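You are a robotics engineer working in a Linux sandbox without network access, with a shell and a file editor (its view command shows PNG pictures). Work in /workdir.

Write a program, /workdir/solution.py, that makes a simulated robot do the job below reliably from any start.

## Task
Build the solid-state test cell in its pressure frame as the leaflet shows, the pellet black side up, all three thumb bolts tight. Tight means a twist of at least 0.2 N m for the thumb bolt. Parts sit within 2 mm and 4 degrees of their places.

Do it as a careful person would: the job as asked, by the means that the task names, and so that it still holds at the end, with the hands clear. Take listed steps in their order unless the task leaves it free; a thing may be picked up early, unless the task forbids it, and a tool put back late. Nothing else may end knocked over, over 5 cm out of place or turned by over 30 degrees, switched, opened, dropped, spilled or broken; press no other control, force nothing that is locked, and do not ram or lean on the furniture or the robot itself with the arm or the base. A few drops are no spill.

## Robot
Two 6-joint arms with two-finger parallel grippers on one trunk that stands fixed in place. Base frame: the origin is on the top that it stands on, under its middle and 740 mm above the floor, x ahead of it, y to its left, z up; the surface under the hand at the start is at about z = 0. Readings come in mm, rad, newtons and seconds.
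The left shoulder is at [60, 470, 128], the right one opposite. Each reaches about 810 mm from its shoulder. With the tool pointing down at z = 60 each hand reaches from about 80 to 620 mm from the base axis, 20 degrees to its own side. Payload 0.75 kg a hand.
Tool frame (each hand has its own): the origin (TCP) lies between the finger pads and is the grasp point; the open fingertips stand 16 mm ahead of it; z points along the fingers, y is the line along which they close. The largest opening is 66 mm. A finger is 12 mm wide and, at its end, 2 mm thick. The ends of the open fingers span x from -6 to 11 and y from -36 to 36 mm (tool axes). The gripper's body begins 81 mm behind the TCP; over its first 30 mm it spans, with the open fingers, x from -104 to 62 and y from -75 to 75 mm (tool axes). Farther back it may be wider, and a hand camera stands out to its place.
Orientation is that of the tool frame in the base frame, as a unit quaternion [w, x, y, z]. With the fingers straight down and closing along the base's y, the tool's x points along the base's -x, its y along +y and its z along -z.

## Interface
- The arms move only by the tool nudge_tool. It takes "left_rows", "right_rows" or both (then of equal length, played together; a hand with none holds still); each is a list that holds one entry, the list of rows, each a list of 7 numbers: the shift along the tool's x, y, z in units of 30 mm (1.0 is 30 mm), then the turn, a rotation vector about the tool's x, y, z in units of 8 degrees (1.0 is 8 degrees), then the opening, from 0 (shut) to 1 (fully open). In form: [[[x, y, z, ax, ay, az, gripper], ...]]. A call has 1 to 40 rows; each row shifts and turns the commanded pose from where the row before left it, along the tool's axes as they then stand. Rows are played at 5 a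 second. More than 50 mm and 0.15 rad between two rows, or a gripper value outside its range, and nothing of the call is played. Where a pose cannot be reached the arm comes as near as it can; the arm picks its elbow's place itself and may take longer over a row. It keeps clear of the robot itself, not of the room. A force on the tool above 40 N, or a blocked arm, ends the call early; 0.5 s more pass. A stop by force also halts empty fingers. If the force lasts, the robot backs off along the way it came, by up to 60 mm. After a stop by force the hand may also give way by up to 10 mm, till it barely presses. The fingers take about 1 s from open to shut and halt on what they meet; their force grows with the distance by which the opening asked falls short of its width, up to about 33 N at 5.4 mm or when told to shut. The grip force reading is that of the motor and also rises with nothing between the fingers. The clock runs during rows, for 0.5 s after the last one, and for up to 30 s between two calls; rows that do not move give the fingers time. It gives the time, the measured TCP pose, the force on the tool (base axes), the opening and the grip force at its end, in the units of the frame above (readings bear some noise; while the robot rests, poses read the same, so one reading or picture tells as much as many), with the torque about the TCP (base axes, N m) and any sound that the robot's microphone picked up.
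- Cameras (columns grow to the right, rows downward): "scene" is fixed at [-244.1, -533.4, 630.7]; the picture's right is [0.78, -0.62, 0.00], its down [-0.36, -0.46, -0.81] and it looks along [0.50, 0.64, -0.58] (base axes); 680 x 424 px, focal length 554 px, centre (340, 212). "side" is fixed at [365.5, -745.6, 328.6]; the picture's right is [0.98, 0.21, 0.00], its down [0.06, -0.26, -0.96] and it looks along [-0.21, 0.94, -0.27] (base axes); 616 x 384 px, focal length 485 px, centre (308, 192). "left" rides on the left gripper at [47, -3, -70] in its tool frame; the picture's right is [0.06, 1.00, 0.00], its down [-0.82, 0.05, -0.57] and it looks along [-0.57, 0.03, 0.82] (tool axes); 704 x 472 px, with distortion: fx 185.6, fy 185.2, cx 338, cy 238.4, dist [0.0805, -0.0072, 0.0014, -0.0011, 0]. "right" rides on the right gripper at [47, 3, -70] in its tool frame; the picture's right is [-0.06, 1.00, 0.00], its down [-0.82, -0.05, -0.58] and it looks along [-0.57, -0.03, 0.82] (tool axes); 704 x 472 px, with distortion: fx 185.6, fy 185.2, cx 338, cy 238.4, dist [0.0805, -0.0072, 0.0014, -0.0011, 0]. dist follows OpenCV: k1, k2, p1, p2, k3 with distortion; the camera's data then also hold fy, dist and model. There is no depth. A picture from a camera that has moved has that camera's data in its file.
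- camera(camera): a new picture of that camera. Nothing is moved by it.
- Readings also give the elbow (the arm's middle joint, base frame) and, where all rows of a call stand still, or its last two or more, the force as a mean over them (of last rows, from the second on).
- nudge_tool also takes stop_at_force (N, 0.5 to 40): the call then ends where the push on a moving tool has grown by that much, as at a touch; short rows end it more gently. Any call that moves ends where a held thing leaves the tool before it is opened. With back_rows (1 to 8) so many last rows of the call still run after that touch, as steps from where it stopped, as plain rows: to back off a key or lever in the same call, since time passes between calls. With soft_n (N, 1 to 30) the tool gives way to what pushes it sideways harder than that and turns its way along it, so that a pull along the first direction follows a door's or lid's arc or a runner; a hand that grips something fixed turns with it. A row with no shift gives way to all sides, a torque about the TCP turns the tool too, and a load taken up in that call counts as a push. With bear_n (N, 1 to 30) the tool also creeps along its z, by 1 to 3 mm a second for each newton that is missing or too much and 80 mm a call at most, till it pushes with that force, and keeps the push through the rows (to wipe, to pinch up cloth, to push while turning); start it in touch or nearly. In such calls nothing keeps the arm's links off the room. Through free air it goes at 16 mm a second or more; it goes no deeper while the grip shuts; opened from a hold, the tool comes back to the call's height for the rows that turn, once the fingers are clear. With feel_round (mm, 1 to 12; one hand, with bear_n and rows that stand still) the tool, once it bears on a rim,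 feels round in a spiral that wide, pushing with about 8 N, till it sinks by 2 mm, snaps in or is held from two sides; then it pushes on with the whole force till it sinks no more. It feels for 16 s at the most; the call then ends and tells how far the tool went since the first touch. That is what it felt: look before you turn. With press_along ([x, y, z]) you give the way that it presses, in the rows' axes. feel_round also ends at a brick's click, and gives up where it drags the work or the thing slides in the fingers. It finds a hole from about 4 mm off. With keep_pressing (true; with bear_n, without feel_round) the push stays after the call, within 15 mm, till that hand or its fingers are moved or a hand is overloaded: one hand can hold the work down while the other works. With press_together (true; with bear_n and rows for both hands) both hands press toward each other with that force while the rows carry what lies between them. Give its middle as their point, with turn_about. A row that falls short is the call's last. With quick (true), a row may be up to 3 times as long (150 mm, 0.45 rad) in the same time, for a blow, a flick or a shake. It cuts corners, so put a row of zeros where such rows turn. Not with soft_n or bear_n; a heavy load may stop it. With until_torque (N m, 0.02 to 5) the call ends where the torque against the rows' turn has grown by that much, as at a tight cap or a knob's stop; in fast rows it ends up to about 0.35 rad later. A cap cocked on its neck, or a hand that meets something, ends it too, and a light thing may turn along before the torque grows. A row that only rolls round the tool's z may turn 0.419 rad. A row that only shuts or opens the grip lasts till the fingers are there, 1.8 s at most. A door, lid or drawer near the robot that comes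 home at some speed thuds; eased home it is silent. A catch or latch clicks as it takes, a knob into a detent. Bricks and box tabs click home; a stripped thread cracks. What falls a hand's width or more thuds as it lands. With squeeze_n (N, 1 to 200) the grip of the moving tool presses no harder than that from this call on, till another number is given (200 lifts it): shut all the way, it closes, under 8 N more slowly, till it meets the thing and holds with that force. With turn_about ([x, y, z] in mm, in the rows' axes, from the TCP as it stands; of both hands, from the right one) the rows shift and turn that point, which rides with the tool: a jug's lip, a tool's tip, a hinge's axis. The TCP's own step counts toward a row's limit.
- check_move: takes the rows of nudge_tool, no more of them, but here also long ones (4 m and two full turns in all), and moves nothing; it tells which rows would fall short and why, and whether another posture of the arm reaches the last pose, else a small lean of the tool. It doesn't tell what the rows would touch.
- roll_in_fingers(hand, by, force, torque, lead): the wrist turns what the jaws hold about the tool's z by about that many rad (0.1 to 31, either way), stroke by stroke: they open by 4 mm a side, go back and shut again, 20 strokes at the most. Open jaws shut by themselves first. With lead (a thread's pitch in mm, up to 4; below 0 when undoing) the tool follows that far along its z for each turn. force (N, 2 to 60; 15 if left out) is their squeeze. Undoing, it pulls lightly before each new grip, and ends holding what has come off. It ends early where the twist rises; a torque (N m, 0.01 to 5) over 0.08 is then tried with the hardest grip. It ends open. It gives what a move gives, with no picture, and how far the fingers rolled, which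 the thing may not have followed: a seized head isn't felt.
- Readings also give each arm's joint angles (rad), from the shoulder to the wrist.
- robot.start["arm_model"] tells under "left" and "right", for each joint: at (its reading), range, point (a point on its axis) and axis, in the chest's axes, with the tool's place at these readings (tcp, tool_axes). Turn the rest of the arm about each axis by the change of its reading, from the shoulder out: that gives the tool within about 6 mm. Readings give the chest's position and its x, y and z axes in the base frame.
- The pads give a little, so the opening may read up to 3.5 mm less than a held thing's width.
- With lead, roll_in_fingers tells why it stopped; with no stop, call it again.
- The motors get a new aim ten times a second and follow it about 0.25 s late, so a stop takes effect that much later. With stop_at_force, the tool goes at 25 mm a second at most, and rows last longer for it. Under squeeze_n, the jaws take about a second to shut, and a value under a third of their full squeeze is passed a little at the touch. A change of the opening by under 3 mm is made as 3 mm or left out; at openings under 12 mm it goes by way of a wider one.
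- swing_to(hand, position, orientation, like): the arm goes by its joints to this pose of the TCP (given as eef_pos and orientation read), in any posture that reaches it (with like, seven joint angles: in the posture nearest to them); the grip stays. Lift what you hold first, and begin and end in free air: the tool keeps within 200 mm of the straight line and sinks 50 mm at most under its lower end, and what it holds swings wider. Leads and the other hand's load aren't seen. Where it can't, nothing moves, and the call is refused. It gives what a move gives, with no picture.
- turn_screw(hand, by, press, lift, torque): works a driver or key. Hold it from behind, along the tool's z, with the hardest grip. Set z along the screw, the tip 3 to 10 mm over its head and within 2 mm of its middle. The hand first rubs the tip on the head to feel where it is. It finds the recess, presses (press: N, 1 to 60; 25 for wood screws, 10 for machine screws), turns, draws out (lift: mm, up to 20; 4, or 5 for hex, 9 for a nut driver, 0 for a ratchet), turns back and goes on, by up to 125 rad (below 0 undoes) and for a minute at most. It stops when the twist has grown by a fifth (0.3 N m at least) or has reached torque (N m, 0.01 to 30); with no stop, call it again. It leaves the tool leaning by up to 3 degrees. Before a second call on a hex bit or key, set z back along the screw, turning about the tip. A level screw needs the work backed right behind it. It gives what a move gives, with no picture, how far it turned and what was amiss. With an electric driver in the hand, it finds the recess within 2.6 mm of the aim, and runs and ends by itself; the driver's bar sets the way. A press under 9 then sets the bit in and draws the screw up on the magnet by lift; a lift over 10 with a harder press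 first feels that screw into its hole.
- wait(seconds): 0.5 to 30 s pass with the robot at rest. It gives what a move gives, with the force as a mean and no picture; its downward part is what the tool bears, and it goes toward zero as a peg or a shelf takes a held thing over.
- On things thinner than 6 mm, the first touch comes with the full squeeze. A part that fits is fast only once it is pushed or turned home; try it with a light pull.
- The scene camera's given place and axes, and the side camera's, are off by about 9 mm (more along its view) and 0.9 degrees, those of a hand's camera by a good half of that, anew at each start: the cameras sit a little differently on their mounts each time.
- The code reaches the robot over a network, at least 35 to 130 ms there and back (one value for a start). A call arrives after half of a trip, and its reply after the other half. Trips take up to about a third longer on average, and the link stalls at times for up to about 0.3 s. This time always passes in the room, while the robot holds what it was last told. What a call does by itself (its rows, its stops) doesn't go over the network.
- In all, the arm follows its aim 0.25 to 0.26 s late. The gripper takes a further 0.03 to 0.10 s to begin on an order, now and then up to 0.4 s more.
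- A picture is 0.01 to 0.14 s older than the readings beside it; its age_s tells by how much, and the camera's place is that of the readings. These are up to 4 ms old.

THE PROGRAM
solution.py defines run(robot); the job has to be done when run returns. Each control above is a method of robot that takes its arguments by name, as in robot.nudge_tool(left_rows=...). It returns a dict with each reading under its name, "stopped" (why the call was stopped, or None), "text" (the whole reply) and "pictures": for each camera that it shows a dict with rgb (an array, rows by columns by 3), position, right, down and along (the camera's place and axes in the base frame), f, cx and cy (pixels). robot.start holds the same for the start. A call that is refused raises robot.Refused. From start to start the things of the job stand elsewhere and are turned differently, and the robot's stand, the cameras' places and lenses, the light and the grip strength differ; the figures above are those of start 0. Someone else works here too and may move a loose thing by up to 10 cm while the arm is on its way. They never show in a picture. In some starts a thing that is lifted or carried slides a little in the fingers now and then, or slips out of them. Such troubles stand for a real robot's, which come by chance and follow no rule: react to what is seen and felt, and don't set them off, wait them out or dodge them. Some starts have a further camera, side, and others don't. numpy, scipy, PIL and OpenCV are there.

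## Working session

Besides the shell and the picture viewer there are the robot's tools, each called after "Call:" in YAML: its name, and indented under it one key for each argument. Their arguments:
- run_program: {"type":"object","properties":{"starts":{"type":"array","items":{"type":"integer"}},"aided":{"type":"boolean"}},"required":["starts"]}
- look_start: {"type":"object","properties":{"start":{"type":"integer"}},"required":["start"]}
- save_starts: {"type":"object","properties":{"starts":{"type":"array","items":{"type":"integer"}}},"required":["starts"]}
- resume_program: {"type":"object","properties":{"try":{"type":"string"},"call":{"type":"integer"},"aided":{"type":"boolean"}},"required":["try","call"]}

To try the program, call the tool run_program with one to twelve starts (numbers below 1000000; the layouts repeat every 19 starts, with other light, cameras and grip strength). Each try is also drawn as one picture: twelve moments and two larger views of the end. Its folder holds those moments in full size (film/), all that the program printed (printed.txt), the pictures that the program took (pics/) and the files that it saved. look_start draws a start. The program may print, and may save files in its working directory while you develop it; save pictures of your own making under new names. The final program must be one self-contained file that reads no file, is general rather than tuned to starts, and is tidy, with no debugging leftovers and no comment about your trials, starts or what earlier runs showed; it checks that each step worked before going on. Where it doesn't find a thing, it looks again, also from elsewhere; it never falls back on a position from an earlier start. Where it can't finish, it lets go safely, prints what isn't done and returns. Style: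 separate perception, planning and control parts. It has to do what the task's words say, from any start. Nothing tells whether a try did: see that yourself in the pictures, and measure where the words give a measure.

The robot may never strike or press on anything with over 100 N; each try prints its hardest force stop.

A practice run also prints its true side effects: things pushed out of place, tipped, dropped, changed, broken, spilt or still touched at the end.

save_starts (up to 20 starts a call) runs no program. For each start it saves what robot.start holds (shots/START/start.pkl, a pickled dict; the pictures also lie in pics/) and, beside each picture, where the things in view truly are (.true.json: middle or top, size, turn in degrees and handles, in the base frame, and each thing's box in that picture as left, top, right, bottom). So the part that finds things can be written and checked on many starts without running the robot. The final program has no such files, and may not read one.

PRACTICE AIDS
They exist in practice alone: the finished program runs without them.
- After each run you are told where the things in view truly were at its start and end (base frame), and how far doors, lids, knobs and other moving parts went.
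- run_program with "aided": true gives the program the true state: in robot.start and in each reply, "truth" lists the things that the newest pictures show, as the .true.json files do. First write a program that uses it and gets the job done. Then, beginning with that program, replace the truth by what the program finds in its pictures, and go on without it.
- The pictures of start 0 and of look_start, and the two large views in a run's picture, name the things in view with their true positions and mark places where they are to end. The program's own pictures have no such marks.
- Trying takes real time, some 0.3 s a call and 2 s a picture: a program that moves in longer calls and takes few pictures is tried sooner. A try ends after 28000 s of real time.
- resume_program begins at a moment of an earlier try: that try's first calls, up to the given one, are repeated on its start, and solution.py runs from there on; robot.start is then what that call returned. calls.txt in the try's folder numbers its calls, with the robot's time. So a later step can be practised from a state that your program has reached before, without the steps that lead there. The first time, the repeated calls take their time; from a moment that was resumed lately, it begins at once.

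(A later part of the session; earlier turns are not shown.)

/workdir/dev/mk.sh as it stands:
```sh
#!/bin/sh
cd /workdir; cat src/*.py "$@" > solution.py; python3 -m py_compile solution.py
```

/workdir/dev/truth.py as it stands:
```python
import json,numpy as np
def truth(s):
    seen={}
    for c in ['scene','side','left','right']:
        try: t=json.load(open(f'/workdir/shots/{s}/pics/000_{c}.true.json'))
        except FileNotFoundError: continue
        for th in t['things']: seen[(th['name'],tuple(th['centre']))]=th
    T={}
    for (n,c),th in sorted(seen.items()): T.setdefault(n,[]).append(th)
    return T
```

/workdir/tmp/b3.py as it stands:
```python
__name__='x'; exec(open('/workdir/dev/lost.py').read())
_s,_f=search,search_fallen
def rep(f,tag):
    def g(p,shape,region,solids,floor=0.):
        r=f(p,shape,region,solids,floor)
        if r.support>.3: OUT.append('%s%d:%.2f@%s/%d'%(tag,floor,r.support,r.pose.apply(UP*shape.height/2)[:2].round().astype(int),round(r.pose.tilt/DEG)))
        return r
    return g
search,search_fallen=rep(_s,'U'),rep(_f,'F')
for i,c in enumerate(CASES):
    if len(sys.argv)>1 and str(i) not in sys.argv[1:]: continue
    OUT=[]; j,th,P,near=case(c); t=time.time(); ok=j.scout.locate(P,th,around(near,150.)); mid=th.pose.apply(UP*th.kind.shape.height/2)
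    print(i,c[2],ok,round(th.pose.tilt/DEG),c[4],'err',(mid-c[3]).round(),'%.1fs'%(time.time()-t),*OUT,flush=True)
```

```bash
cd /workdir; cat dev/plancheck.py | head -40; cat dev/lint.py | head -30; sh dev/mk.sh && python3 dev/lint.py; python3 tmp/b3.py 1 4 15 16 20 | cut -c1-150
```

```text
exec(open('/workdir/dev/load.py').read()); exec(open('/workdir/dev/truth.py').read()); import time
NAMES={'white insulator cup':Kinds.cup,'steel piston':Kinds.steel_piston,'cell body':Kinds.body,'steel jacket':Kinds.jacket,'brass piston':Kinds.brass_piston,'black insulator cap':Kinds.cap,'pressure plate':Kinds.plate}
def seeded(s):
    class R: start=pickle.load(open(f'/workdir/shots/{s}/start.pkl','rb'))
    j=Job(R); w=j.world; T=truth(s); T2=truth((s+19)%38)
    for n in T2:
        if len(T.get(n,[]))<len(T2[n]): T[n]=T2[n]
    t=T['pressure frame base'][0]; w.move_base(Pose(t['centre'],rot_z(t['yaw']*DEG)))
    for n,k in NAMES.items():
        t=T[n][0]; Rz=rot_z(t['yaw']*DEG); w.things.append(Thing(k,Pose(at_height(t['centre']+(Rz@[0,-11.25,0] if k is Kinds.plate else np.zeros(3)),0),Rz)))
    ry=rot_z(T['spacer sleeve'][0]['yaw']*DEG); ty=rot_z(T['cell pellet'][0]['yaw']*DEG)
    w.fixtures[RACK]=Pose(at_height(np.mean([t['centre'] for t in T['spacer sleeve']],0)+ry@[0,25,0],0),ry); w.fixtures[TRAY]=Pose(at_height(T['cell pellet'][0]['centre']+ty@[21.5,0,0],0),ty)
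    for h,c in CONTENTS.items(): w.things+=[Thing(k,w.fixtures[h]@Pose(p),h) for k,p in c]
    try: l=pickle.load(open('/workdir/tmp/leaflets.pkl','rb'))[s%19]; w.fixtures[LEAFLET]=Pose(*l)
    except Exception: pass
    return j
if __name__=='__main__':
  for s in map(int,sys.argv[1:]):
    j=seeded(s); w=j.world; j.put_far_places_first(); out=[]; t0=time.time()
    class F:
        def take(self,g):
            self.g=g; a=g.arm; t=gripping(g.kind,g.thing.pose,g.yaw,g.lean).shifted(UP*lift_off(g.kind))
            if a.planner.route(a.planner.parking,t,OPEN) is None: out.append('NOWAY')
        def set_down(self,arm,place,*a): self.g.thing.pose=place; out.append('F%s%d>'%(arm.side[0],round(self.g.lean/DEG)))
        def insert(self,t,spot): g=t.grip; g.thing.fitted=Pose(at_height(spot,g.kind.seat)); w.move_base(w.base); out.append('%s:%s%d'%(g.kind.name.split()[-1][:4],g.arm.side[0],round(g.lean/DEG)))
        def rake(self,r): self.take(r.grip); r.part.pose=r.part.pose.shifted(-r.pull*heading(r.yaw)); out.append('RAKE%s(%d,%d,%d,yaw%d)'%(r.grip.arm.side[0],r.grip.kind.tips,round(r.slant/DEG),r.pull,r.yaw/DEG))
    j.fitter=F()
    for k,p in j.to_fit:
        try: j.fit(k,p) or j.fit(k,p) or j.fit(k,p)
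        except Trouble as e:
            out.append(k.name.upper()+':NONE'); th=[t for t in w.things if t.kind is k and t.fitted is None][0]; th.fitted=Pose(at_height(p,k.seat)); w.move_base(w.base)
    for b in w.fitted(BOLT):
        st=plan_strokes(j.arms,w,b); out.append('T%s%d/%d'%(st.arm.side[0],round(st.lean/DEG),round((st.first-st.last)/DEG)) if st else 'T:NONE')
    print(s,'L' if LEAFLET in w.fixtures else '-',' '.join(out),'%.0fs'%(time.time()-t0),flush=True)
import ast,builtins,sys,symtable,re
src=open(sys.argv[1] if len(sys.argv)>1 else 'solution.py').read()
top=symtable.symtable(src,'s','exec')
defined={s.get_name() for s in top.get_symbols() if s.is_assigned() or s.is_imported() or s.is_namespace()}|set(dir(builtins))
used=set()
def walk(t):
    for s in t.get_symbols():
        if s.is_global() and s.is_referenced():
            used.add(s.get_name())
            if s.get_name() not in defined: print('undefined',s.get_name(),'in',t.get_name())
        if t.get_type()=='function' and s.is_local() and not s.is_referenced() and not s.is_parameter() and s.get_name()!='_' and not any(s.get_name() in [x.get_name() for x in c.get_symbols()] for c in t.get_children()): print('unused local',s.get_name(),'in',t.get_name())
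    for c in t.get_children(): walk(c)
walk(top)
print('unused globals',sorted(n for n in defined-set(dir(builtins)) if len(re.findall(r'\b'+n+r'\b',src))<2))
tree=ast.parse(src)
for c in ast.walk(tree):
    if isinstance(c,ast.ClassDef):
        for f in c.body:
            if isinstance(f,ast.FunctionDef) and not f.name.startswith('__') and not re.search(r'\.'+f.name+r'\b',src): print('unused method',c.name,f.name)
print('long lines',sum(len(l)>130 for l in src.split('\n')), 'lines',src.count('\n'))
unused local middle in fit_pose
unused local spread in fit_pose
unused local centre in rests
unused local mount in misfits
unused local shape in find_fingertips
unused local doubt in find_fingertips
unused local probe in likeness
unused local spread in likeness
unused local yaws in search_fallen
unused local other in spot_base
unused local end in genexpr
unused local side in overview
unused local lying in plan_fetch
unused local cloud in plan_strokes
unused local places in paced
unused local link in __init__
unused local fallen in fit
unused globals ['run']
long lines 8 lines 2541
1 spacer sleeve True 90 90 err [ 1. -2.  0.] 4.5s U21:0.44@[283  83]/0 F27:0.62@[253   2]/90
4 brass piston True 180 180 err [-2.  1.  0.] 9.1s F0:0.74@[172 141]/180
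15 brass piston True 90 90 err [4. 3. 0.] 5.8s U0:0.35@[377 312]/0 F0:0.71@[377 310]/90
16 brass piston True 90 90 err [4. 3. 0.] 6.5s U0:0.35@[379 313]/0 F0:0.72@[377 310]/90
20 brass piston True 90 90 err [-6.  4.  0.] 6.4s U0:0.48@[469 220]/0 F0:0.79@[473 219]/90
```

```bash
cd /workdir; sh dev/mk.sh dev/trace.py && rm -rf tmp/src_028 && cp -r src tmp/src_028; timeout 250 python3 dev/plancheck.py 3 12
```

```text
3 - cup:l0 pist:l0 ring:l0 body:l0 jack:l0 pell:l0 ring:l0 pist:l0 cap:r0 slee:r4 slee:r0 slee:r0 plat:r-8 bolt:r12 bolt:r16 bolt:r0 Tl0/180 Tl0/180 Tl0/180 30s
12 - Fl58> cup:l-8 pist:r-20 ring:l-8 body:l-20 jack:l8 pell:l-8 ring:l-8 pist:l-8 cap:r20 slee:l16 slee:l20 slee:r8 plat:r20 bolt:l16 bolt:r25 bolt:r20 Tl15/110 Tl0/180 Tl30/100 29s
```

Call:
run_program:
  starts: [78,79,82,84,90,92,94,105,106,107,110,112]

```text
start 78: the program ran to its end; ended at 1667 s after 1225 calls; force stops 0; side effects: none; picture: runs/028_start78/film.png
truly, at the start (base frame, mm): pressure frame base middle [210.0, 23.0, 11.0], turned -77.0 degrees; white insulator cup middle [164.0, 289.0, 7.0], turned 29.0 degrees; steel piston middle [454.0, 232.0, 19.0], turned 30.0 degrees; seal ring middle [300.0, 216.0, 24.0], turned -72.0 degrees; cell body middle [36.0, 155.0, 19.0], turned -61.0 degrees; steel jacket middle [373.0, 9.0, 12.0], turned 177.0 degrees; cell pellet middle [286.0, 257.0, 25.0], turned -72.0 degrees; seal ring middle [315.0, 172.0, 24.0], turned -72.0 degrees; brass piston middle [271.0, -115.0, 12.0], turned 139.0 degrees; black insulator cap middle [204.0, -120.0, 7.0], turned 102.0 degrees; pressure plate middle [9.0, -246.0, 14.0], turned 172.0 degrees; spacer sleeve middle [273.0, -213.0, 54.0], turned -78.0 degrees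; spacer sleeve middle [283.0, -263.0, 54.0], turned -78.0 degrees; spacer sleeve middle [293.0, -314.0, 54.0], turned -78.0 degrees; thumb bolt middle [318.0, -204.0, 63.0], turned -78.0 degrees; thumb bolt middle [331.0, -255.0, 63.0], turned -78.0 degrees
truly, at the end (base frame, mm): pressure frame base middle [210.0, 23.0, 11.0], turned -77.0 degrees; white insulator cup middle [210.0, 24.0, 24.0], turned -1.0 degrees; steel piston middle [210.0, 24.0, 46.0], turned -46.0 degrees; seal ring middle [210.0, 24.0, 80.0], turned -103.0 degrees; cell body middle [210.0, 24.0, 61.0], turned -108.0 degrees; steel jacket middle [210.0, 24.0, 60.0], turned 161.0 degrees; cell pellet middle [211.0, 24.0, 68.0], turned -104.0 degrees; seal ring middle [210.0, 24.0, 41.0], turned -68.0 degrees; brass piston middle [211.0, 24.0, 83.0], turned 139.0 degrees; black insulator cap middle [211.0, 24.0, 98.0], turned 131.0 degrees; pressure plate middle [207.0, 12.0, 115.0], turned 163.0 degrees; spacer sleeve middle [197.0, -19.0, 61.0], turned -35.0 degrees; spacer sleeve middle [254.0, 33.0, 61.0], turned -78.0 degrees; spacer sleeve middle [180.0, 56.0, 61.0], turned -139.0 degrees; thumb bolt middle [197.0, -20.0, 69.0], turned 70.0 degrees; thumb bolt middle [254.0, 33.0, 69.0], turned 44.0 degrees
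trouble: the left arm was stopped: stopped in row 5 (left hand): the held thing left the tool; the commanded pose is now the measured one

start 79: the program ran to its end; ended at 1719 s after 1233 calls; force stops 0; side effects: none; picture: runs/028_start79/film.png
truly, at the start (base frame, mm): pressure frame base middle [225.0, 6.0, 11.0], turned 49.0 degrees; white insulator cup middle [320.0, 415.0, 7.0], turned -26.0 degrees; steel piston middle [211.0, 314.0, 19.0], turned -75.0 degrees; seal ring middle [363.0, 198.0, 24.0], turned -99.0 degrees; cell body middle [195.0, 160.0, 19.0], turned 62.0 degrees; steel jacket middle [362.0, 51.0, 12.0], turned -13.0 degrees; cell pellet middle [370.0, 242.0, 25.0], turned -99.0 degrees; seal ring middle [355.0, 153.0, 24.0], turned -99.0 degrees; brass piston middle [526.0, 305.0, 12.0], turned 107.0 degrees; black insulator cap middle [358.0, -66.0, 7.0], turned -93.0 degrees; pressure plate middle [69.0, -268.0, 14.0], turned 82.0 degrees; spacer sleeve middle [272.0, -136.0, 54.0], turned -113.0 degrees; spacer sleeve middle [252.0, -184.0, 54.0], turned -113.0 degrees; spacer sleeve middle [231.0, -232.0, 54.0], turned -113.0 degrees; thumb bolt middle [315.0, -155.0, 63.0], turned -113.0 degrees; thumb bolt middle [296.0, -204.0, 63.0], turned -113.0 degrees
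truly, at the end (base frame, mm): pressure frame base middle [224.0, 6.0, 11.0], turned 50.0 degrees; white insulator cup middle [224.0, 5.0, 24.0], turned -52.0 degrees; cell body middle [223.0, 5.0, 61.0], turned 47.0 degrees; steel jacket middle [223.0, 5.0, 60.0], turned -27.0 degrees; brass piston middle [223.0, 5.0, 83.0], turned -26.0 degrees; black insulator cap middle [224.0, 5.0, 98.0], turned -73.0 degrees; pressure plate middle [216.0, 13.0, 115.0], turned 49.0 degrees; spacer sleeve middle [216.0, -38.0, 61.0], turned -33.0 degrees; spacer sleeve middle [267.0, 21.0, 61.0], turned 172.0 degrees; spacer sleeve middle [190.0, 35.0, 61.0], turned 9.0 degrees; thumb bolt middle [216.0, -38.0, 69.0], turned 22.0 degrees; thumb bolt middle [267.0, 21.0, 69.0], turned 21.0 degrees; thumb bolt middle [190.0, 35.0, 69.0], turned 37.0 degrees; notepad middle [518.0, -550.0, 4.0], turned -95.0 degrees; cell parts board middle [366.0, 220.0, 13.0], turned -99.0 degrees; bolt holder middle [274.0, -193.0, 15.0], turned -113.0 degrees
trouble: the left arm was stopped: stopped in row 13 (left hand): the held thing left the tool; the commanded pose is now the measured one
trouble: the right arm was stopped: stopped in row 6 (right hand): the held thing left the tool; the commanded pose is now the measured one

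start 82: the program ran to its end; ended at 700 s after 556 calls; force stops 0; side effects: none; picture: runs/028_start82/film.png
truly, at the start (base frame, mm): pressure frame base middle [234.0, -20.0, 11.0], turned -87.0 degrees; white insulator cup middle [220.0, 207.0, 7.0], turned 11.0 degrees; steel piston middle [85.0, 259.0, 19.0], turned -145.0 degrees; seal ring middle [376.0, 165.0, 24.0], turned -99.0 degrees; cell body middle [85.0, 99.0, 19.0], turned 150.0 degrees; steel jacket middle [302.0, 305.0, 12.0], turned 92.0 degrees; cell pellet middle [383.0, 208.0, 25.0], turned -99.0 degrees; seal ring middle [369.0, 119.0, 24.0], turned -99.0 degrees; brass piston middle [169.0, 357.0, 12.0], turned 152.0 degrees; black insulator cap middle [497.0, -279.0, 7.0], turned -156.0 degrees; pressure plate middle [44.0, -202.0, 14.0], turned 51.0 degrees; spacer sleeve middle [313.0, -158.0, 54.0], turned -110.0 degrees; spacer sleeve middle [296.0, -206.0, 54.0], turned -110.0 degrees; spacer sleeve middle [278.0, -255.0, 54.0], turned -110.0 degrees; thumb bolt middle [357.0, -174.0, 63.0], turned -110.0 degrees; thumb bolt middle [341.0, -224.0, 63.0], turned -110.0 degrees
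truly, at the end (base frame, mm): pressure frame base middle [234.0, -20.0, 11.0], turned -87.0 degrees; white insulator cup middle [234.0, -20.0, 24.0], turned -6.0 degrees; steel piston middle [235.0, -20.0, 46.0], turned -56.0 degrees; seal ring middle [235.0, -19.0, 81.0], turned -58.0 degrees; cell body middle [235.0, -20.0, 62.0], turned 140.0 degrees; steel jacket middle [235.0, -20.0, 61.0], turned 46.0 degrees; seal ring middle [235.0, -20.0, 41.0], turned -134.0 degrees; brass piston middle [163.0, 351.0, 12.0], turned 145.0 degrees; black insulator cap middle [497.0, -279.0, 7.0], turned -156.0 degrees; pressure plate middle [44.0, -202.0, 14.0], turned 51.0 degrees; spacer sleeve middle [313.0, -158.0, 54.0], turned -110.0 degrees; spacer sleeve middle [296.0, -206.0, 54.0], turned -110.0 degrees; spacer sleeve middle [278.0, -255.0, 54.0], turned -110.0 degrees; thumb bolt middle [357.0, -174.0, 63.0], turned -110.0 degrees; thumb bolt middle [341.0, -224.0, 63.0], turned -110.0 degrees; thumb bolt middle [323.0, -273.0, 63.0], turned -110.0 degrees
trouble: the cell body is not where it was
trouble: the left arm was stopped: stopped in row 5 (left hand): the held thing left the tool; the commanded pose is now the measured one
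trouble: the left arm was stopped: stopped in row 3 (left hand): the held thing left the tool; the commanded pose is now the measured one
trouble: the left arm was stopped: stopped in row 7 (left hand): the held thing left the tool; the commanded pose is now the measured one
trouble: no arm can bring the brass piston to its place
trouble: no arm can bring the brass piston to its place
trouble: no arm can bring the brass piston to its place
trouble: no arm can bring the brass piston to its place
trouble: no arm can bring the brass piston to its place
trouble: no arm can bring the brass piston to its place
trouble: no arm can bring the brass piston to its place
trouble: no arm can bring the brass piston to its place
Stopped because no arm can bring the brass piston to its place. Not done: fit the brass piston, fit the black cap, fit the spacer sleeve, fit the spacer sleeve, fit the spacer sleeve, fit the pressure plate, fit the thumb bolt, fit the thumb bolt, fit the thumb bolt, tighten a thumb bolt, tighten a thumb bolt, tighten a thumb bolt.

start 84: the program ran to its end; ended at 1995 s after 1441 calls; force stops 0; side effects: none; picture: runs/028_start84/film.png
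truly, at the start (base frame, mm): pressure frame base middle [146.0, 86.0, 11.0], turned -75.0 degrees; white insulator cup middle [160.0, 229.0, 7.0], turned 72.0 degrees; steel piston middle [10.0, 266.0, 19.0], turned -155.0 degrees; seal ring middle [307.0, 248.0, 24.0], turned -100.0 degrees; cell body middle [347.0, 135.0, 19.0], turned -3.0 degrees; steel jacket middle [187.0, -59.0, 12.0], turned 45.0 degrees; cell pellet middle [314.0, 291.0, 25.0], turned -100.0 degrees; seal ring middle [299.0, 202.0, 24.0], turned -100.0 degrees; brass piston middle [217.0, 360.0, 12.0], turned -55.0 degrees; black insulator cap middle [248.0, -319.0, 7.0], turned -162.0 degrees; pressure plate middle [134.0, -254.0, 14.0], turned 46.0 degrees; spacer sleeve middle [315.0, -76.0, 54.0], turned -90.0 degrees; spacer sleeve middle [315.0, -128.0, 54.0], turned -90.0 degrees; spacer sleeve middle [315.0, -180.0, 54.0], turned -90.0 degrees; thumb bolt middle [361.0, -77.0, 63.0], turned -90.0 degrees; thumb bolt middle [363.0, -129.0, 63.0], turned -90.0 degrees
truly, at the end (base frame, mm): pressure frame base middle [146.0, 85.0, 11.0], turned -76.0 degrees; white insulator cup middle [146.0, 86.0, 24.0], turned 131.0 degrees; steel piston middle [145.0, 86.0, 46.0], turned -67.0 degrees; seal ring middle [145.0, 86.0, 80.0], turned -73.0 degrees; cell body middle [145.0, 86.0, 61.0], turned 42.0 degrees; steel jacket middle [145.0, 86.0, 60.0], turned -1.0 degrees; seal ring middle [145.0, 86.0, 41.0], turned -132.0 degrees; brass piston middle [145.0, 86.0, 83.0], turned -40.0 degrees; black insulator cap middle [146.0, 86.0, 98.0], turned 153.0 degrees; pressure plate middle [157.0, 88.0, 115.0], turned -76.0 degrees; spacer sleeve middle [115.0, 117.0, 61.0], turned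 105.0 degrees; spacer sleeve middle [134.0, 42.0, 61.0], turned -16.0 degrees; spacer sleeve middle [190.0, 97.0, 61.0], turned -18.0 degrees; thumb bolt middle [115.0, 118.0, 69.0], turned -30.0 degrees; thumb bolt middle [190.0, 97.0, 69.0], turned 70.0 degrees; thumb bolt middle [134.0, 42.0, 69.0], turned 56.0 degrees
trouble: the left arm was stopped: stopped in row 4 (left hand): the held thing left the tool; the commanded pose is now the measured one
trouble: the left arm was stopped: stopped in row 6 (left hand): the held thing left the tool; the commanded pose is now the measured one
trouble: the left arm was stopped: stopped in row 5 (left hand): the held thing left the tool; the commanded pose is now the measured one
trouble: the left arm was stopped: stopped in row 4 (left hand): the held thing left the tool; the commanded pose is now the measured one
trouble: the left arm was stopped: stopped in row 5 (left hand): the held thing left the tool; the commanded pose is now the measured one

start 90: the program ran to its end; ended at 1699 s after 1201 calls; force stops 0; side effects: none; picture: runs/028_start90/film.png
truly, at the start (base frame, mm): pressure frame base middle [296.0, 0.0, 11.0], turned 107.0 degrees; white insulator cup middle [171.0, 311.0, 7.0], turned -58.0 degrees; steel piston middle [73.0, 161.0, 19.0], turned 34.0 degrees; seal ring middle [304.0, 169.0, 24.0], turned -77.0 degrees; cell body middle [398.0, 270.0, 19.0], turned -111.0 degrees; steel jacket middle [132.0, 18.0, 12.0], turned 0.0 degrees; cell pellet middle [294.0, 212.0, 25.0], turned -77.0 degrees; seal ring middle [315.0, 125.0, 24.0], turned -77.0 degrees; brass piston middle [275.0, 335.0, 12.0], turned 178.0 degrees; black insulator cap middle [185.0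, -221.0, 7.0], turned 34.0 degrees; pressure plate middle [1.0, -208.0, 14.0], turned -136.0 degrees; spacer sleeve middle [257.0, -120.0, 54.0], turned -87.0 degrees; spacer sleeve middle [259.0, -172.0, 54.0], turned -87.0 degrees; spacer sleeve middle [262.0, -224.0, 54.0], turned -87.0 degrees; thumb bolt middle [303.0, -118.0, 63.0], turned -87.0 degrees; thumb bolt middle [308.0, -171.0, 63.0], turned -87.0 degrees
truly, at the end (base frame, mm): pressure frame base middle [295.0, 0.0, 11.0], turned 107.0 degrees; white insulator cup middle [295.0, -1.0, 24.0], turned 18.0 degrees; steel piston middle [295.0, -1.0, 46.0], turned 19.0 degrees; seal ring middle [295.0, -1.0, 80.0], turned -56.0 degrees; cell body middle [295.0, -1.0, 61.0], turned -78.0 degrees; steel jacket middle [295.0, -2.0, 60.0], turned 105.0 degrees; seal ring middle [295.0, -1.0, 41.0], turned -77.0 degrees; brass piston middle [295.0, -1.0, 83.0], turned 147.0 degrees; black insulator cap middle [295.0, -1.0, 98.0], turned -120.0 degrees; pressure plate middle [285.0, -4.0, 115.0], turned 106.0 degrees; spacer sleeve middle [328.0, -31.0, 61.0], turned 16.0 degrees; spacer sleeve middle [252.0, -13.0, 61.0], turned -74.0 degrees; spacer sleeve middle [306.0, 43.0, 61.0], turned -56.0 degrees; thumb bolt middle [328.0, -31.0, 69.0], turned 19.0 degrees; thumb bolt middle [252.0, -13.0, 69.0], turned 68.0 degrees; thumb bolt middle [306.0, 43.0, 69.0], turned 62.0 degrees
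trouble: the left arm was stopped: stopped in row 5 (left hand): the held thing left the tool; the commanded pose is now the measured one

start 92: the program ran to its end; ended at 1809 s after 1264 calls; force stops 0; side effects: none; picture: runs/028_start92/film.png
truly, at the start (base frame, mm): pressure frame base middle [262.0, 109.0, 11.0], turned -61.0 degrees; white insulator cup middle [334.0, 270.0, 7.0], turned -84.0 degrees; steel piston middle [246.0, 250.0, 19.0], turned -103.0 degrees; seal ring middle [406.0, 235.0, 24.0], turned -88.0 degrees; cell body middle [181.0, 277.0, 19.0], turned -125.0 degrees; steel jacket middle [111.0, 49.0, 12.0], turned 99.0 degrees; cell pellet middle [404.0, 279.0, 25.0], turned -88.0 degrees; seal ring middle [408.0, 189.0, 24.0], turned -88.0 degrees; brass piston middle [405.0, 397.0, 12.0], turned 85.0 degrees; black insulator cap middle [303.0, -245.0, 7.0], turned -87.0 degrees; pressure plate middle [253.0, -94.0, 14.0], turned 176.0 degrees; spacer sleeve middle [400.0, -106.0, 54.0], turned -93.0 degrees; spacer sleeve middle [397.0, -158.0, 54.0], turned -93.0 degrees; spacer sleeve middle [394.0, -210.0, 54.0], turned -93.0 degrees; thumb bolt middle [446.0, -110.0, 63.0], turned -93.0 degrees; thumb bolt middle [445.0, -162.0, 63.0], turned -93.0 degrees
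truly, at the end (base frame, mm): pressure frame base middle [262.0, 109.0, 11.0], turned -61.0 degrees; white insulator cup middle [262.0, 109.0, 24.0], turned -130.0 degrees; steel piston middle [262.0, 109.0, 46.0], turned -118.0 degrees; seal ring middle [262.0, 109.0, 80.0], turned -87.0 degrees; cell body middle [262.0, 109.0, 61.0], turned -124.0 degrees; steel jacket middle [262.0, 108.0, 60.0], turned 55.0 degrees; cell pellet middle [262.0, 109.0, 68.0], turned -117.0 degrees; seal ring middle [262.0, 109.0, 41.0], turned -134.0 degrees; brass piston middle [262.0, 109.0, 83.0], turned 39.0 degrees; black insulator cap middle [262.0, 109.0, 98.0], turned -57.0 degrees; pressure plate middle [262.0, 98.0, 115.0], turned 179.0 degrees; spacer sleeve middle [223.0, 132.0, 61.0], turned -94.0 degrees; spacer sleeve middle [301.0, 131.0, 61.0], turned -148.0 degrees; spacer sleeve middle [262.0, 64.0, 61.0], turned -46.0 degrees; thumb bolt middle [301.0, 131.0, 69.0], turned 11.0 degrees; thumb bolt middle [223.0, 132.0, 69.0], turned 42.0 degrees
trouble: the left arm was stopped: stopped in row 6 (left hand): the held thing left the tool; the commanded pose is now the measured one
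trouble: the left arm was stopped: stopped in row 5 (left hand): the held thing left the tool; the commanded pose is now the measured one
trouble: the thumb bolt is not where it was
trouble: the thumb bolt is not where it was
trouble: the thumb bolt is not where it was

start 94: the program ran to its end; ended at 1604 s after 1192 calls; force stops 0; side effects: none; picture: runs/028_start94/film.png
truly, at the start (base frame, mm): pressure frame base middle [289.0, -37.0, 11.0], turned -72.0 degrees; white insulator cup middle [311.0, 106.0, 7.0], turned 154.0 degrees; steel piston middle [186.0, 224.0, 19.0], turned 162.0 degrees; seal ring middle [415.0, 170.0, 24.0], turned -87.0 degrees; cell body middle [153.0, 14.0, 19.0], turned 52.0 degrees; steel jacket middle [415.0, 13.0, 12.0], turned 165.0 degrees; cell pellet middle [412.0, 214.0, 25.0], turned -87.0 degrees; seal ring middle [417.0, 124.0, 24.0], turned -87.0 degrees; brass piston middle [414.0, -90.0, 12.0], turned 146.0 degrees; black insulator cap middle [235.0, -265.0, 7.0], turned -159.0 degrees; pressure plate middle [124.0, -109.0, 14.0], turned 20.0 degrees; spacer sleeve middle [390.0, -207.0, 54.0], turned -89.0 degrees; spacer sleeve middle [391.0, -259.0, 54.0], turned -89.0 degrees; spacer sleeve middle [392.0, -311.0, 54.0], turned -89.0 degrees; thumb bolt middle [437.0, -207.0, 63.0], turned -89.0 degrees; thumb bolt middle [440.0, -260.0, 63.0], turned -89.0 degrees
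truly, at the end (base frame, mm): pressure frame base middle [289.0, -37.0, 11.0], turned -72.0 degrees; white insulator cup middle [289.0, -37.0, 24.0], turned 155.0 degrees; steel piston middle [289.0, -37.0, 46.0], turned 162.0 degrees; seal ring middle [289.0, -37.0, 80.0], turned -74.0 degrees; cell body middle [289.0, -37.0, 61.0], turned 109.0 degrees; steel jacket middle [289.0, -37.0, 60.0], turned 148.0 degrees; cell pellet middle [289.0, -37.0, 68.0], turned -116.0 degrees; seal ring middle [289.0, -37.0, 41.0], turned -103.0 degrees; brass piston middle [289.0, -37.0, 83.0], turned 161.0 degrees; black insulator cap middle [289.0, -37.0, 98.0], turned -144.0 degrees; pressure plate middle [281.0, -29.0, 115.0], turned 48.0 degrees; spacer sleeve middle [280.0, -80.0, 61.0], turned -44.0 degrees; spacer sleeve middle [332.0, -23.0, 61.0], turned -75.0 degrees; spacer sleeve middle [255.0, -6.0, 61.0], turned 16.0 degrees; thumb bolt middle [279.0, -81.0, 69.0], turned -122.0 degrees; thumb bolt middle [332.0, -23.0, 69.0], turned 58.0 degrees
trouble: the left arm was stopped: stopped in row 5 (left hand): the held thing left the tool; the commanded pose is now the measured one
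trouble: the left arm was stopped: stopped in row 5 (left hand): the held thing left the tool; the commanded pose is now the measured one
trouble: the pressure plate is not where it was

start 105: the program ran to its end; ended at 2343 s after 1889 calls; force stops 0; side effects: none; picture: runs/028_start105/film.png
truly, at the start (base frame, mm): pressure frame base middle [341.0, -12.0, 11.0], turned -113.0 degrees; white insulator cup middle [148.0, -66.0, 7.0], turned -15.0 degrees; steel piston middle [237.0, 168.0, 19.0], turned -168.0 degrees; seal ring middle [350.0, 179.0, 24.0], turned -90.0 degrees; cell body middle [91.0, -5.0, 19.0], turned -93.0 degrees; steel jacket middle [196.0, 56.0, 12.0], turned 65.0 degrees; cell pellet middle [350.0, 223.0, 25.0], turned -90.0 degrees; seal ring middle [350.0, 133.0, 24.0], turned -90.0 degrees; brass piston middle [500.0, 212.0, 12.0], turned 117.0 degrees; black insulator cap middle [80.0, -137.0, 7.0], turned 74.0 degrees; pressure plate middle [201.0, -359.0, 14.0], turned -100.0 degrees; spacer sleeve middle [324.0, -224.0, 54.0], turned -67.0 degrees; spacer sleeve middle [344.0, -271.0, 54.0], turned -67.0 degrees; spacer sleeve middle [365.0, -319.0, 54.0], turned -67.0 degrees; thumb bolt middle [367.0, -205.0, 63.0], turned -67.0 degrees; thumb bolt middle [389.0, -253.0, 63.0], turned -67.0 degrees
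truly, at the end (base frame, mm): pressure frame base middle [339.0, -13.0, 11.0], turned -112.0 degrees; white insulator cup middle [340.0, -13.0, 24.0], turned 34.0 degrees; steel piston middle [340.0, -13.0, 46.0], turned -168.0 degrees; seal ring middle [340.0, -13.0, 81.0], turned -104.0 degrees; cell body middle [340.0, -12.0, 61.0], turned -108.0 degrees; steel jacket middle [340.0, -13.0, 60.0], turned 51.0 degrees; seal ring middle [340.0, -12.0, 41.0], turned -105.0 degrees; brass piston middle [340.0, -13.0, 83.0], turned 163.0 degrees; black insulator cap middle [339.0, -13.0, 98.0], turned -34.0 degrees; pressure plate middle [349.0, -18.0, 114.0], turned -112.0 degrees; spacer sleeve middle [333.0, 31.0, 61.0], turned -19.0 degrees; spacer sleeve middle [242.0, -68.0, 7.0], turned 84.0 degrees; spacer sleeve middle [381.0, -30.0, 61.0], turned -98.0 degrees; thumb bolt middle [381.0, -30.0, 74.0], turned -55.0 degrees; thumb bolt middle [333.0, 31.0, 74.0], turned -51.0 degrees; thumb bolt middle [304.0, -41.0, 74.0], turned -42.0 degrees
trouble: the thumb bolt is not where it was
trouble: the thumb bolt is not where it was
trouble: the thumb bolt is not where it was
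trouble: the thumb bolt is not where it was
trouble: the thumb bolt is not where it was
trouble: the thumb bolt is not where it was
trouble: the thumb bolt is not where it was
trouble: the thumb bolt is not where it was
trouble: the thumb bolt is not where it was
Stopped because the thumb bolt is not where it was. Not done: fit the thumb bolt, tighten a thumb bolt, tighten a thumb bolt, tighten a thumb bolt.

start 106: the program ran to its end; ended at 2329 s after 1712 calls; force stops 0; side effects: none; picture: runs/028_start106/film.png
truly, at the start (base frame, mm): pressure frame base middle [177.0, -76.0, 11.0], turned -170.0 degrees; white insulator cup middle [46.0, 242.0, 7.0], turned 150.0 degrees; steel piston middle [330.0, 239.0, 19.0], turned 158.0 degrees; seal ring middle [200.0, 114.0, 24.0], turned -90.0 degrees; cell body middle [229.0, 313.0, 19.0], turned -124.0 degrees; steel jacket middle [-66.0, 168.0, 12.0], turned 12.0 degrees; cell pellet middle [200.0, 158.0, 25.0], turned -90.0 degrees; seal ring middle [200.0, 68.0, 24.0], turned -90.0 degrees; brass piston middle [104.0, 138.0, 12.0], turned 173.0 degrees; black insulator cap middle [87.0, 44.0, 7.0], turned 110.0 degrees; pressure plate middle [-37.0, -327.0, 14.0], turned 175.0 degrees; spacer sleeve middle [161.0, -227.0, 54.0], turned -112.0 degrees; spacer sleeve middle [141.0, -275.0, 54.0], turned -112.0 degrees; spacer sleeve middle [122.0, -323.0, 54.0], turned -112.0 degrees; thumb bolt middle [204.0, -245.0, 63.0], turned -112.0 degrees; thumb bolt middle [186.0, -295.0, 63.0], turned -112.0 degrees
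truly, at the end (base frame, mm): pressure frame base middle [177.0, -76.0, 11.0], turned -170.0 degrees; white insulator cup middle [177.0, -76.0, 24.0], turned -151.0 degrees; steel piston middle [177.0, -76.0, 46.0], turned -153.0 degrees; seal ring middle [176.0, -76.0, 80.0], turned 28.0 degrees; cell body middle [176.0, -76.0, 61.0], turned -49.0 degrees; steel jacket middle [176.0, -77.0, 60.0], turned 95.0 degrees; cell pellet middle [176.0, -76.0, 68.0], turned 23.0 degrees; seal ring middle [176.0, -76.0, 41.0], turned -116.0 degrees; brass piston middle [176.0, -76.0, 83.0], turned -158.0 degrees; black insulator cap middle [177.0, -76.0, 98.0], turned 125.0 degrees; pressure plate middle [166.0, -73.0, 115.0], turned 70.0 degrees; spacer sleeve middle [184.0, -120.0, 61.0], turned -158.0 degrees; spacer sleeve middle [134.0, -61.0, 61.0], turned 129.0 degrees; thumb bolt middle [135.0, -61.0, 69.0], turned 82.0 degrees; thumb bolt middle [184.0, -121.0, 69.0], turned 24.0 degrees; thumb bolt middle [211.0, -47.0, 69.0], turned 24.0 degrees
trouble: the right arm was stopped: stopped in row 6 (right hand): the held thing left the tool; the commanded pose is now the measured one
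trouble: the left arm was stopped: stopped in row 4 (left hand): the held thing left the tool; the commanded pose is now the measured one
trouble: the right arm was stopped: out of reach
trouble: the right arm was stopped: out of reach
trouble: the right arm was stopped: out of reach
trouble: the right arm was stopped: out of reach
trouble: the right arm was stopped: out of reach
trouble: the right arm was stopped: out of reach
trouble: the thumb bolt is not where it was
trouble: the thumb bolt is not where it was
trouble: the thumb bolt is not where it was
trouble: the thumb bolt is not where it was

start 107: the program ran to its end; ended at 1935 s after 1370 calls; force stops 0; side effects: none; picture: runs/028_start107/film.png
truly, at the start (base frame, mm): pressure frame base middle [140.0, 78.0, 11.0], turned 23.0 degrees; white insulator cup middle [-18.0, 104.0, 7.0], turned 158.0 degrees; steel piston middle [94.0, -92.0, 19.0], turned 114.0 degrees; seal ring middle [276.0, 244.0, 24.0], turned -93.0 degrees; cell body middle [188.0, 426.0, 19.0], turned 0.0 degrees; steel jacket middle [221.0, -58.0, 12.0], turned 16.0 degrees; cell pellet middle [279.0, 288.0, 25.0], turned -93.0 degrees; seal ring middle [274.0, 198.0, 24.0], turned -93.0 degrees; brass piston middle [139.0, 333.0, 12.0], turned 53.0 degrees; black insulator cap middle [335.0, -318.0, 7.0], turned 1.0 degrees; pressure plate middle [176.0, -219.0, 14.0], turned 32.0 degrees; spacer sleeve middle [303.0, -43.0, 54.0], turned -89.0 degrees; spacer sleeve middle [305.0, -95.0, 54.0], turned -89.0 degrees; spacer sleeve middle [306.0, -147.0, 54.0], turned -89.0 degrees; thumb bolt middle [350.0, -43.0, 63.0], turned -89.0 degrees; thumb bolt middle [353.0, -96.0, 63.0], turned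 -89.0 degrees
truly, at the end (base frame, mm): pressure frame base middle [140.0, 79.0, 11.0], turned 23.0 degrees; white insulator cup middle [140.0, 78.0, 24.0], turned -168.0 degrees; steel piston middle [140.0, 78.0, 46.0], turned 113.0 degrees; cell body middle [140.0, 78.0, 61.0], turned -18.0 degrees; steel jacket middle [140.0, 78.0, 60.0], turned -45.0 degrees; brass piston middle [140.0, 78.0, 83.0], turned 115.0 degrees; black insulator cap middle [140.0, 78.0, 98.0], turned -59.0 degrees; pressure plate middle [133.0, 70.0, 115.0], turned 143.0 degrees; spacer sleeve middle [123.0, 120.0, 61.0], turned -148.0 degrees; spacer sleeve middle [113.0, 43.0, 61.0], turned 167.0 degrees; spacer sleeve middle [185.0, 73.0, 61.0], turned -135.0 degrees; thumb bolt middle [123.0, 120.0, 69.0], turned -43.0 degrees; thumb bolt middle [113.0, 43.0, 69.0], turned -46.0 degrees; thumb bolt middle [185.0, 73.0, 69.0], turned 93.0 degrees; notepad middle [468.0, -500.0, 4.0], turned -95.0 degrees; cell parts board middle [278.0, 265.0, 13.0], turned -93.0 degrees

start 110: the program ran to its end; ended at 663 s after 571 calls; force stops 0; side effects: none; picture: runs/028_start110/film.png
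truly, at the start (base frame, mm): pressure frame base middle [233.0, 55.0, 11.0], turned -92.0 degrees; white insulator cup middle [90.0, 127.0, 7.0], turned 110.0 degrees; steel piston middle [-44.0, 178.0, 19.0], turned -55.0 degrees; seal ring middle [281.0, 216.0, 24.0], turned -100.0 degrees; cell body middle [143.0, 209.0, 19.0], turned 129.0 degrees; steel jacket middle [406.0, 243.0, 12.0], turned 83.0 degrees; cell pellet middle [289.0, 259.0, 25.0], turned -100.0 degrees; seal ring middle [273.0, 170.0, 24.0], turned -100.0 degrees; brass piston middle [166.0, 346.0, 12.0], turned 132.0 degrees; black insulator cap middle [161.0, -77.0, 7.0], turned 58.0 degrees; pressure plate middle [71.0, -237.0, 14.0], turned 52.0 degrees; spacer sleeve middle [215.0, -211.0, 54.0], turned -72.0 degrees; spacer sleeve middle [231.0, -260.0, 54.0], turned -72.0 degrees; spacer sleeve middle [247.0, -310.0, 54.0], turned -72.0 degrees; thumb bolt middle [259.0, -197.0, 63.0], turned -72.0 degrees; thumb bolt middle [277.0, -247.0, 63.0], turned -72.0 degrees
truly, at the end (base frame, mm): pressure frame base middle [233.0, 55.0, 11.0], turned -92.0 degrees; white insulator cup middle [233.0, 55.0, 24.0], turned 50.0 degrees; steel piston middle [232.0, 55.0, 46.0], turned -130.0 degrees; seal ring middle [232.0, 55.0, 81.0], turned -115.0 degrees; cell body middle [232.0, 54.0, 62.0], turned 144.0 degrees; steel jacket middle [232.0, 55.0, 61.0], turned 54.0 degrees; cell pellet middle [232.0, 55.0, 68.0], turned -120.0 degrees; seal ring middle [232.0, 55.0, 41.0], turned -139.0 degrees; brass piston middle [158.0, 340.0, 12.0], turned 131.0 degrees; black insulator cap middle [161.0, -77.0, 7.0], turned 58.0 degrees; pressure plate middle [71.0, -237.0, 14.0], turned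 52.0 degrees; spacer sleeve middle [215.0, -211.0, 54.0], turned -72.0 degrees; spacer sleeve middle [231.0, -260.0, 54.0], turned -72.0 degrees; spacer sleeve middle [247.0, -310.0, 54.0], turned -72.0 degrees; thumb bolt middle [259.0, -197.0, 63.0], turned -72.0 degrees; thumb bolt middle [277.0, -247.0, 63.0], turned -72.0 degrees
trouble: the left arm was stopped: stopped in row 4 (left hand): the held thing left the tool; the commanded pose is now the measured one
trouble: the left arm was stopped: stopped in row 7 (left hand): the held thing left the tool; the commanded pose is now the measured one
trouble: no arm can bring the brass piston to its place
trouble: no arm can bring the brass piston to its place
trouble: no arm can bring the brass piston to its place
trouble: no arm can bring the brass piston to its place
trouble: no arm can bring the brass piston to its place
trouble: no arm can bring the brass piston to its place
trouble: no arm can bring the brass piston to its place
trouble: no arm can bring the brass piston to its place
Stopped because no arm can bring the brass piston to its place. Not done: fit the brass piston, fit the black cap, fit the spacer sleeve, fit the spacer sleeve, fit the spacer sleeve, fit the pressure plate, fit the thumb bolt, fit the thumb bolt, fit the thumb bolt, tighten a thumb bolt, tighten a thumb bolt, tighten a thumb bolt.

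start 112: the program ran to its end; ended at 1947 s after 1449 calls; force stops 0; side effects: none; picture: runs/028_start112/film.png
truly, at the start (base frame, mm): pressure frame base middle [159.0, -12.0, 11.0], turned -71.0 degrees; white insulator cup middle [112.0, 173.0, 7.0], turned 66.0 degrees; steel piston middle [293.0, -1.0, 19.0], turned 160.0 degrees; seal ring middle [265.0, 234.0, 24.0], turned -81.0 degrees; cell body middle [92.0, 331.0, 19.0], turned -36.0 degrees; steel jacket middle [174.0, 131.0, 12.0], turned -1.0 degrees; cell pellet middle [258.0, 277.0, 25.0], turned -81.0 degrees; seal ring middle [272.0, 188.0, 24.0], turned -81.0 degrees; brass piston middle [287.0, 60.0, 12.0], turned 107.0 degrees; black insulator cap middle [319.0, -74.0, 7.0], turned -110.0 degrees; pressure plate middle [-27.0, -166.0, 14.0], turned -87.0 degrees; spacer sleeve middle [182.0, -165.0, 54.0], turned -73.0 degrees; spacer sleeve middle [198.0, -215.0, 54.0], turned -73.0 degrees; spacer sleeve middle [213.0, -264.0, 54.0], turned -73.0 degrees; thumb bolt middle [227.0, -152.0, 63.0], turned -73.0 degrees; thumb bolt middle [245.0, -202.0, 63.0], turned -73.0 degrees
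truly, at the end (base frame, mm): pressure frame base middle [159.0, -12.0, 11.0], turned -71.0 degrees; white insulator cup middle [159.0, -12.0, 24.0], turned 68.0 degrees; steel piston middle [159.0, -13.0, 46.0], turned 93.0 degrees; seal ring middle [159.0, -13.0, 80.0], turned 177.0 degrees; cell body middle [159.0, -13.0, 61.0], turned 25.0 degrees; steel jacket middle [159.0, -13.0, 60.0], turned 74.0 degrees; cell pellet middle [159.0, -13.0, 68.0], turned -46.0 degrees; seal ring middle [159.0, -13.0, 41.0], turned -168.0 degrees; brass piston middle [159.0, -13.0, 83.0], turned -163.0 degrees; black insulator cap middle [159.0, -13.0, 98.0], turned 70.0 degrees; pressure plate middle [170.0, -9.0, 115.0], turned -72.0 degrees; spacer sleeve middle [150.0, -56.0, 61.0], turned -10.0 degrees; spacer sleeve middle [125.0, 17.0, 61.0], turned 2.0 degrees; spacer sleeve middle [202.0, 3.0, 61.0], turned -59.0 degrees; thumb bolt middle [126.0, 18.0, 69.0], turned 144.0 degrees; thumb bolt middle [150.0, -56.0, 69.0], turned -25.0 degrees
trouble: the steel piston is not where it was
trouble: the left arm was stopped: stopped in row 4 (left hand): the held thing left the tool; the commanded pose is now the measured one
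trouble: the left arm was stopped: stopped in row 6 (left hand): the held thing left the tool; the commanded pose is now the measured one
```

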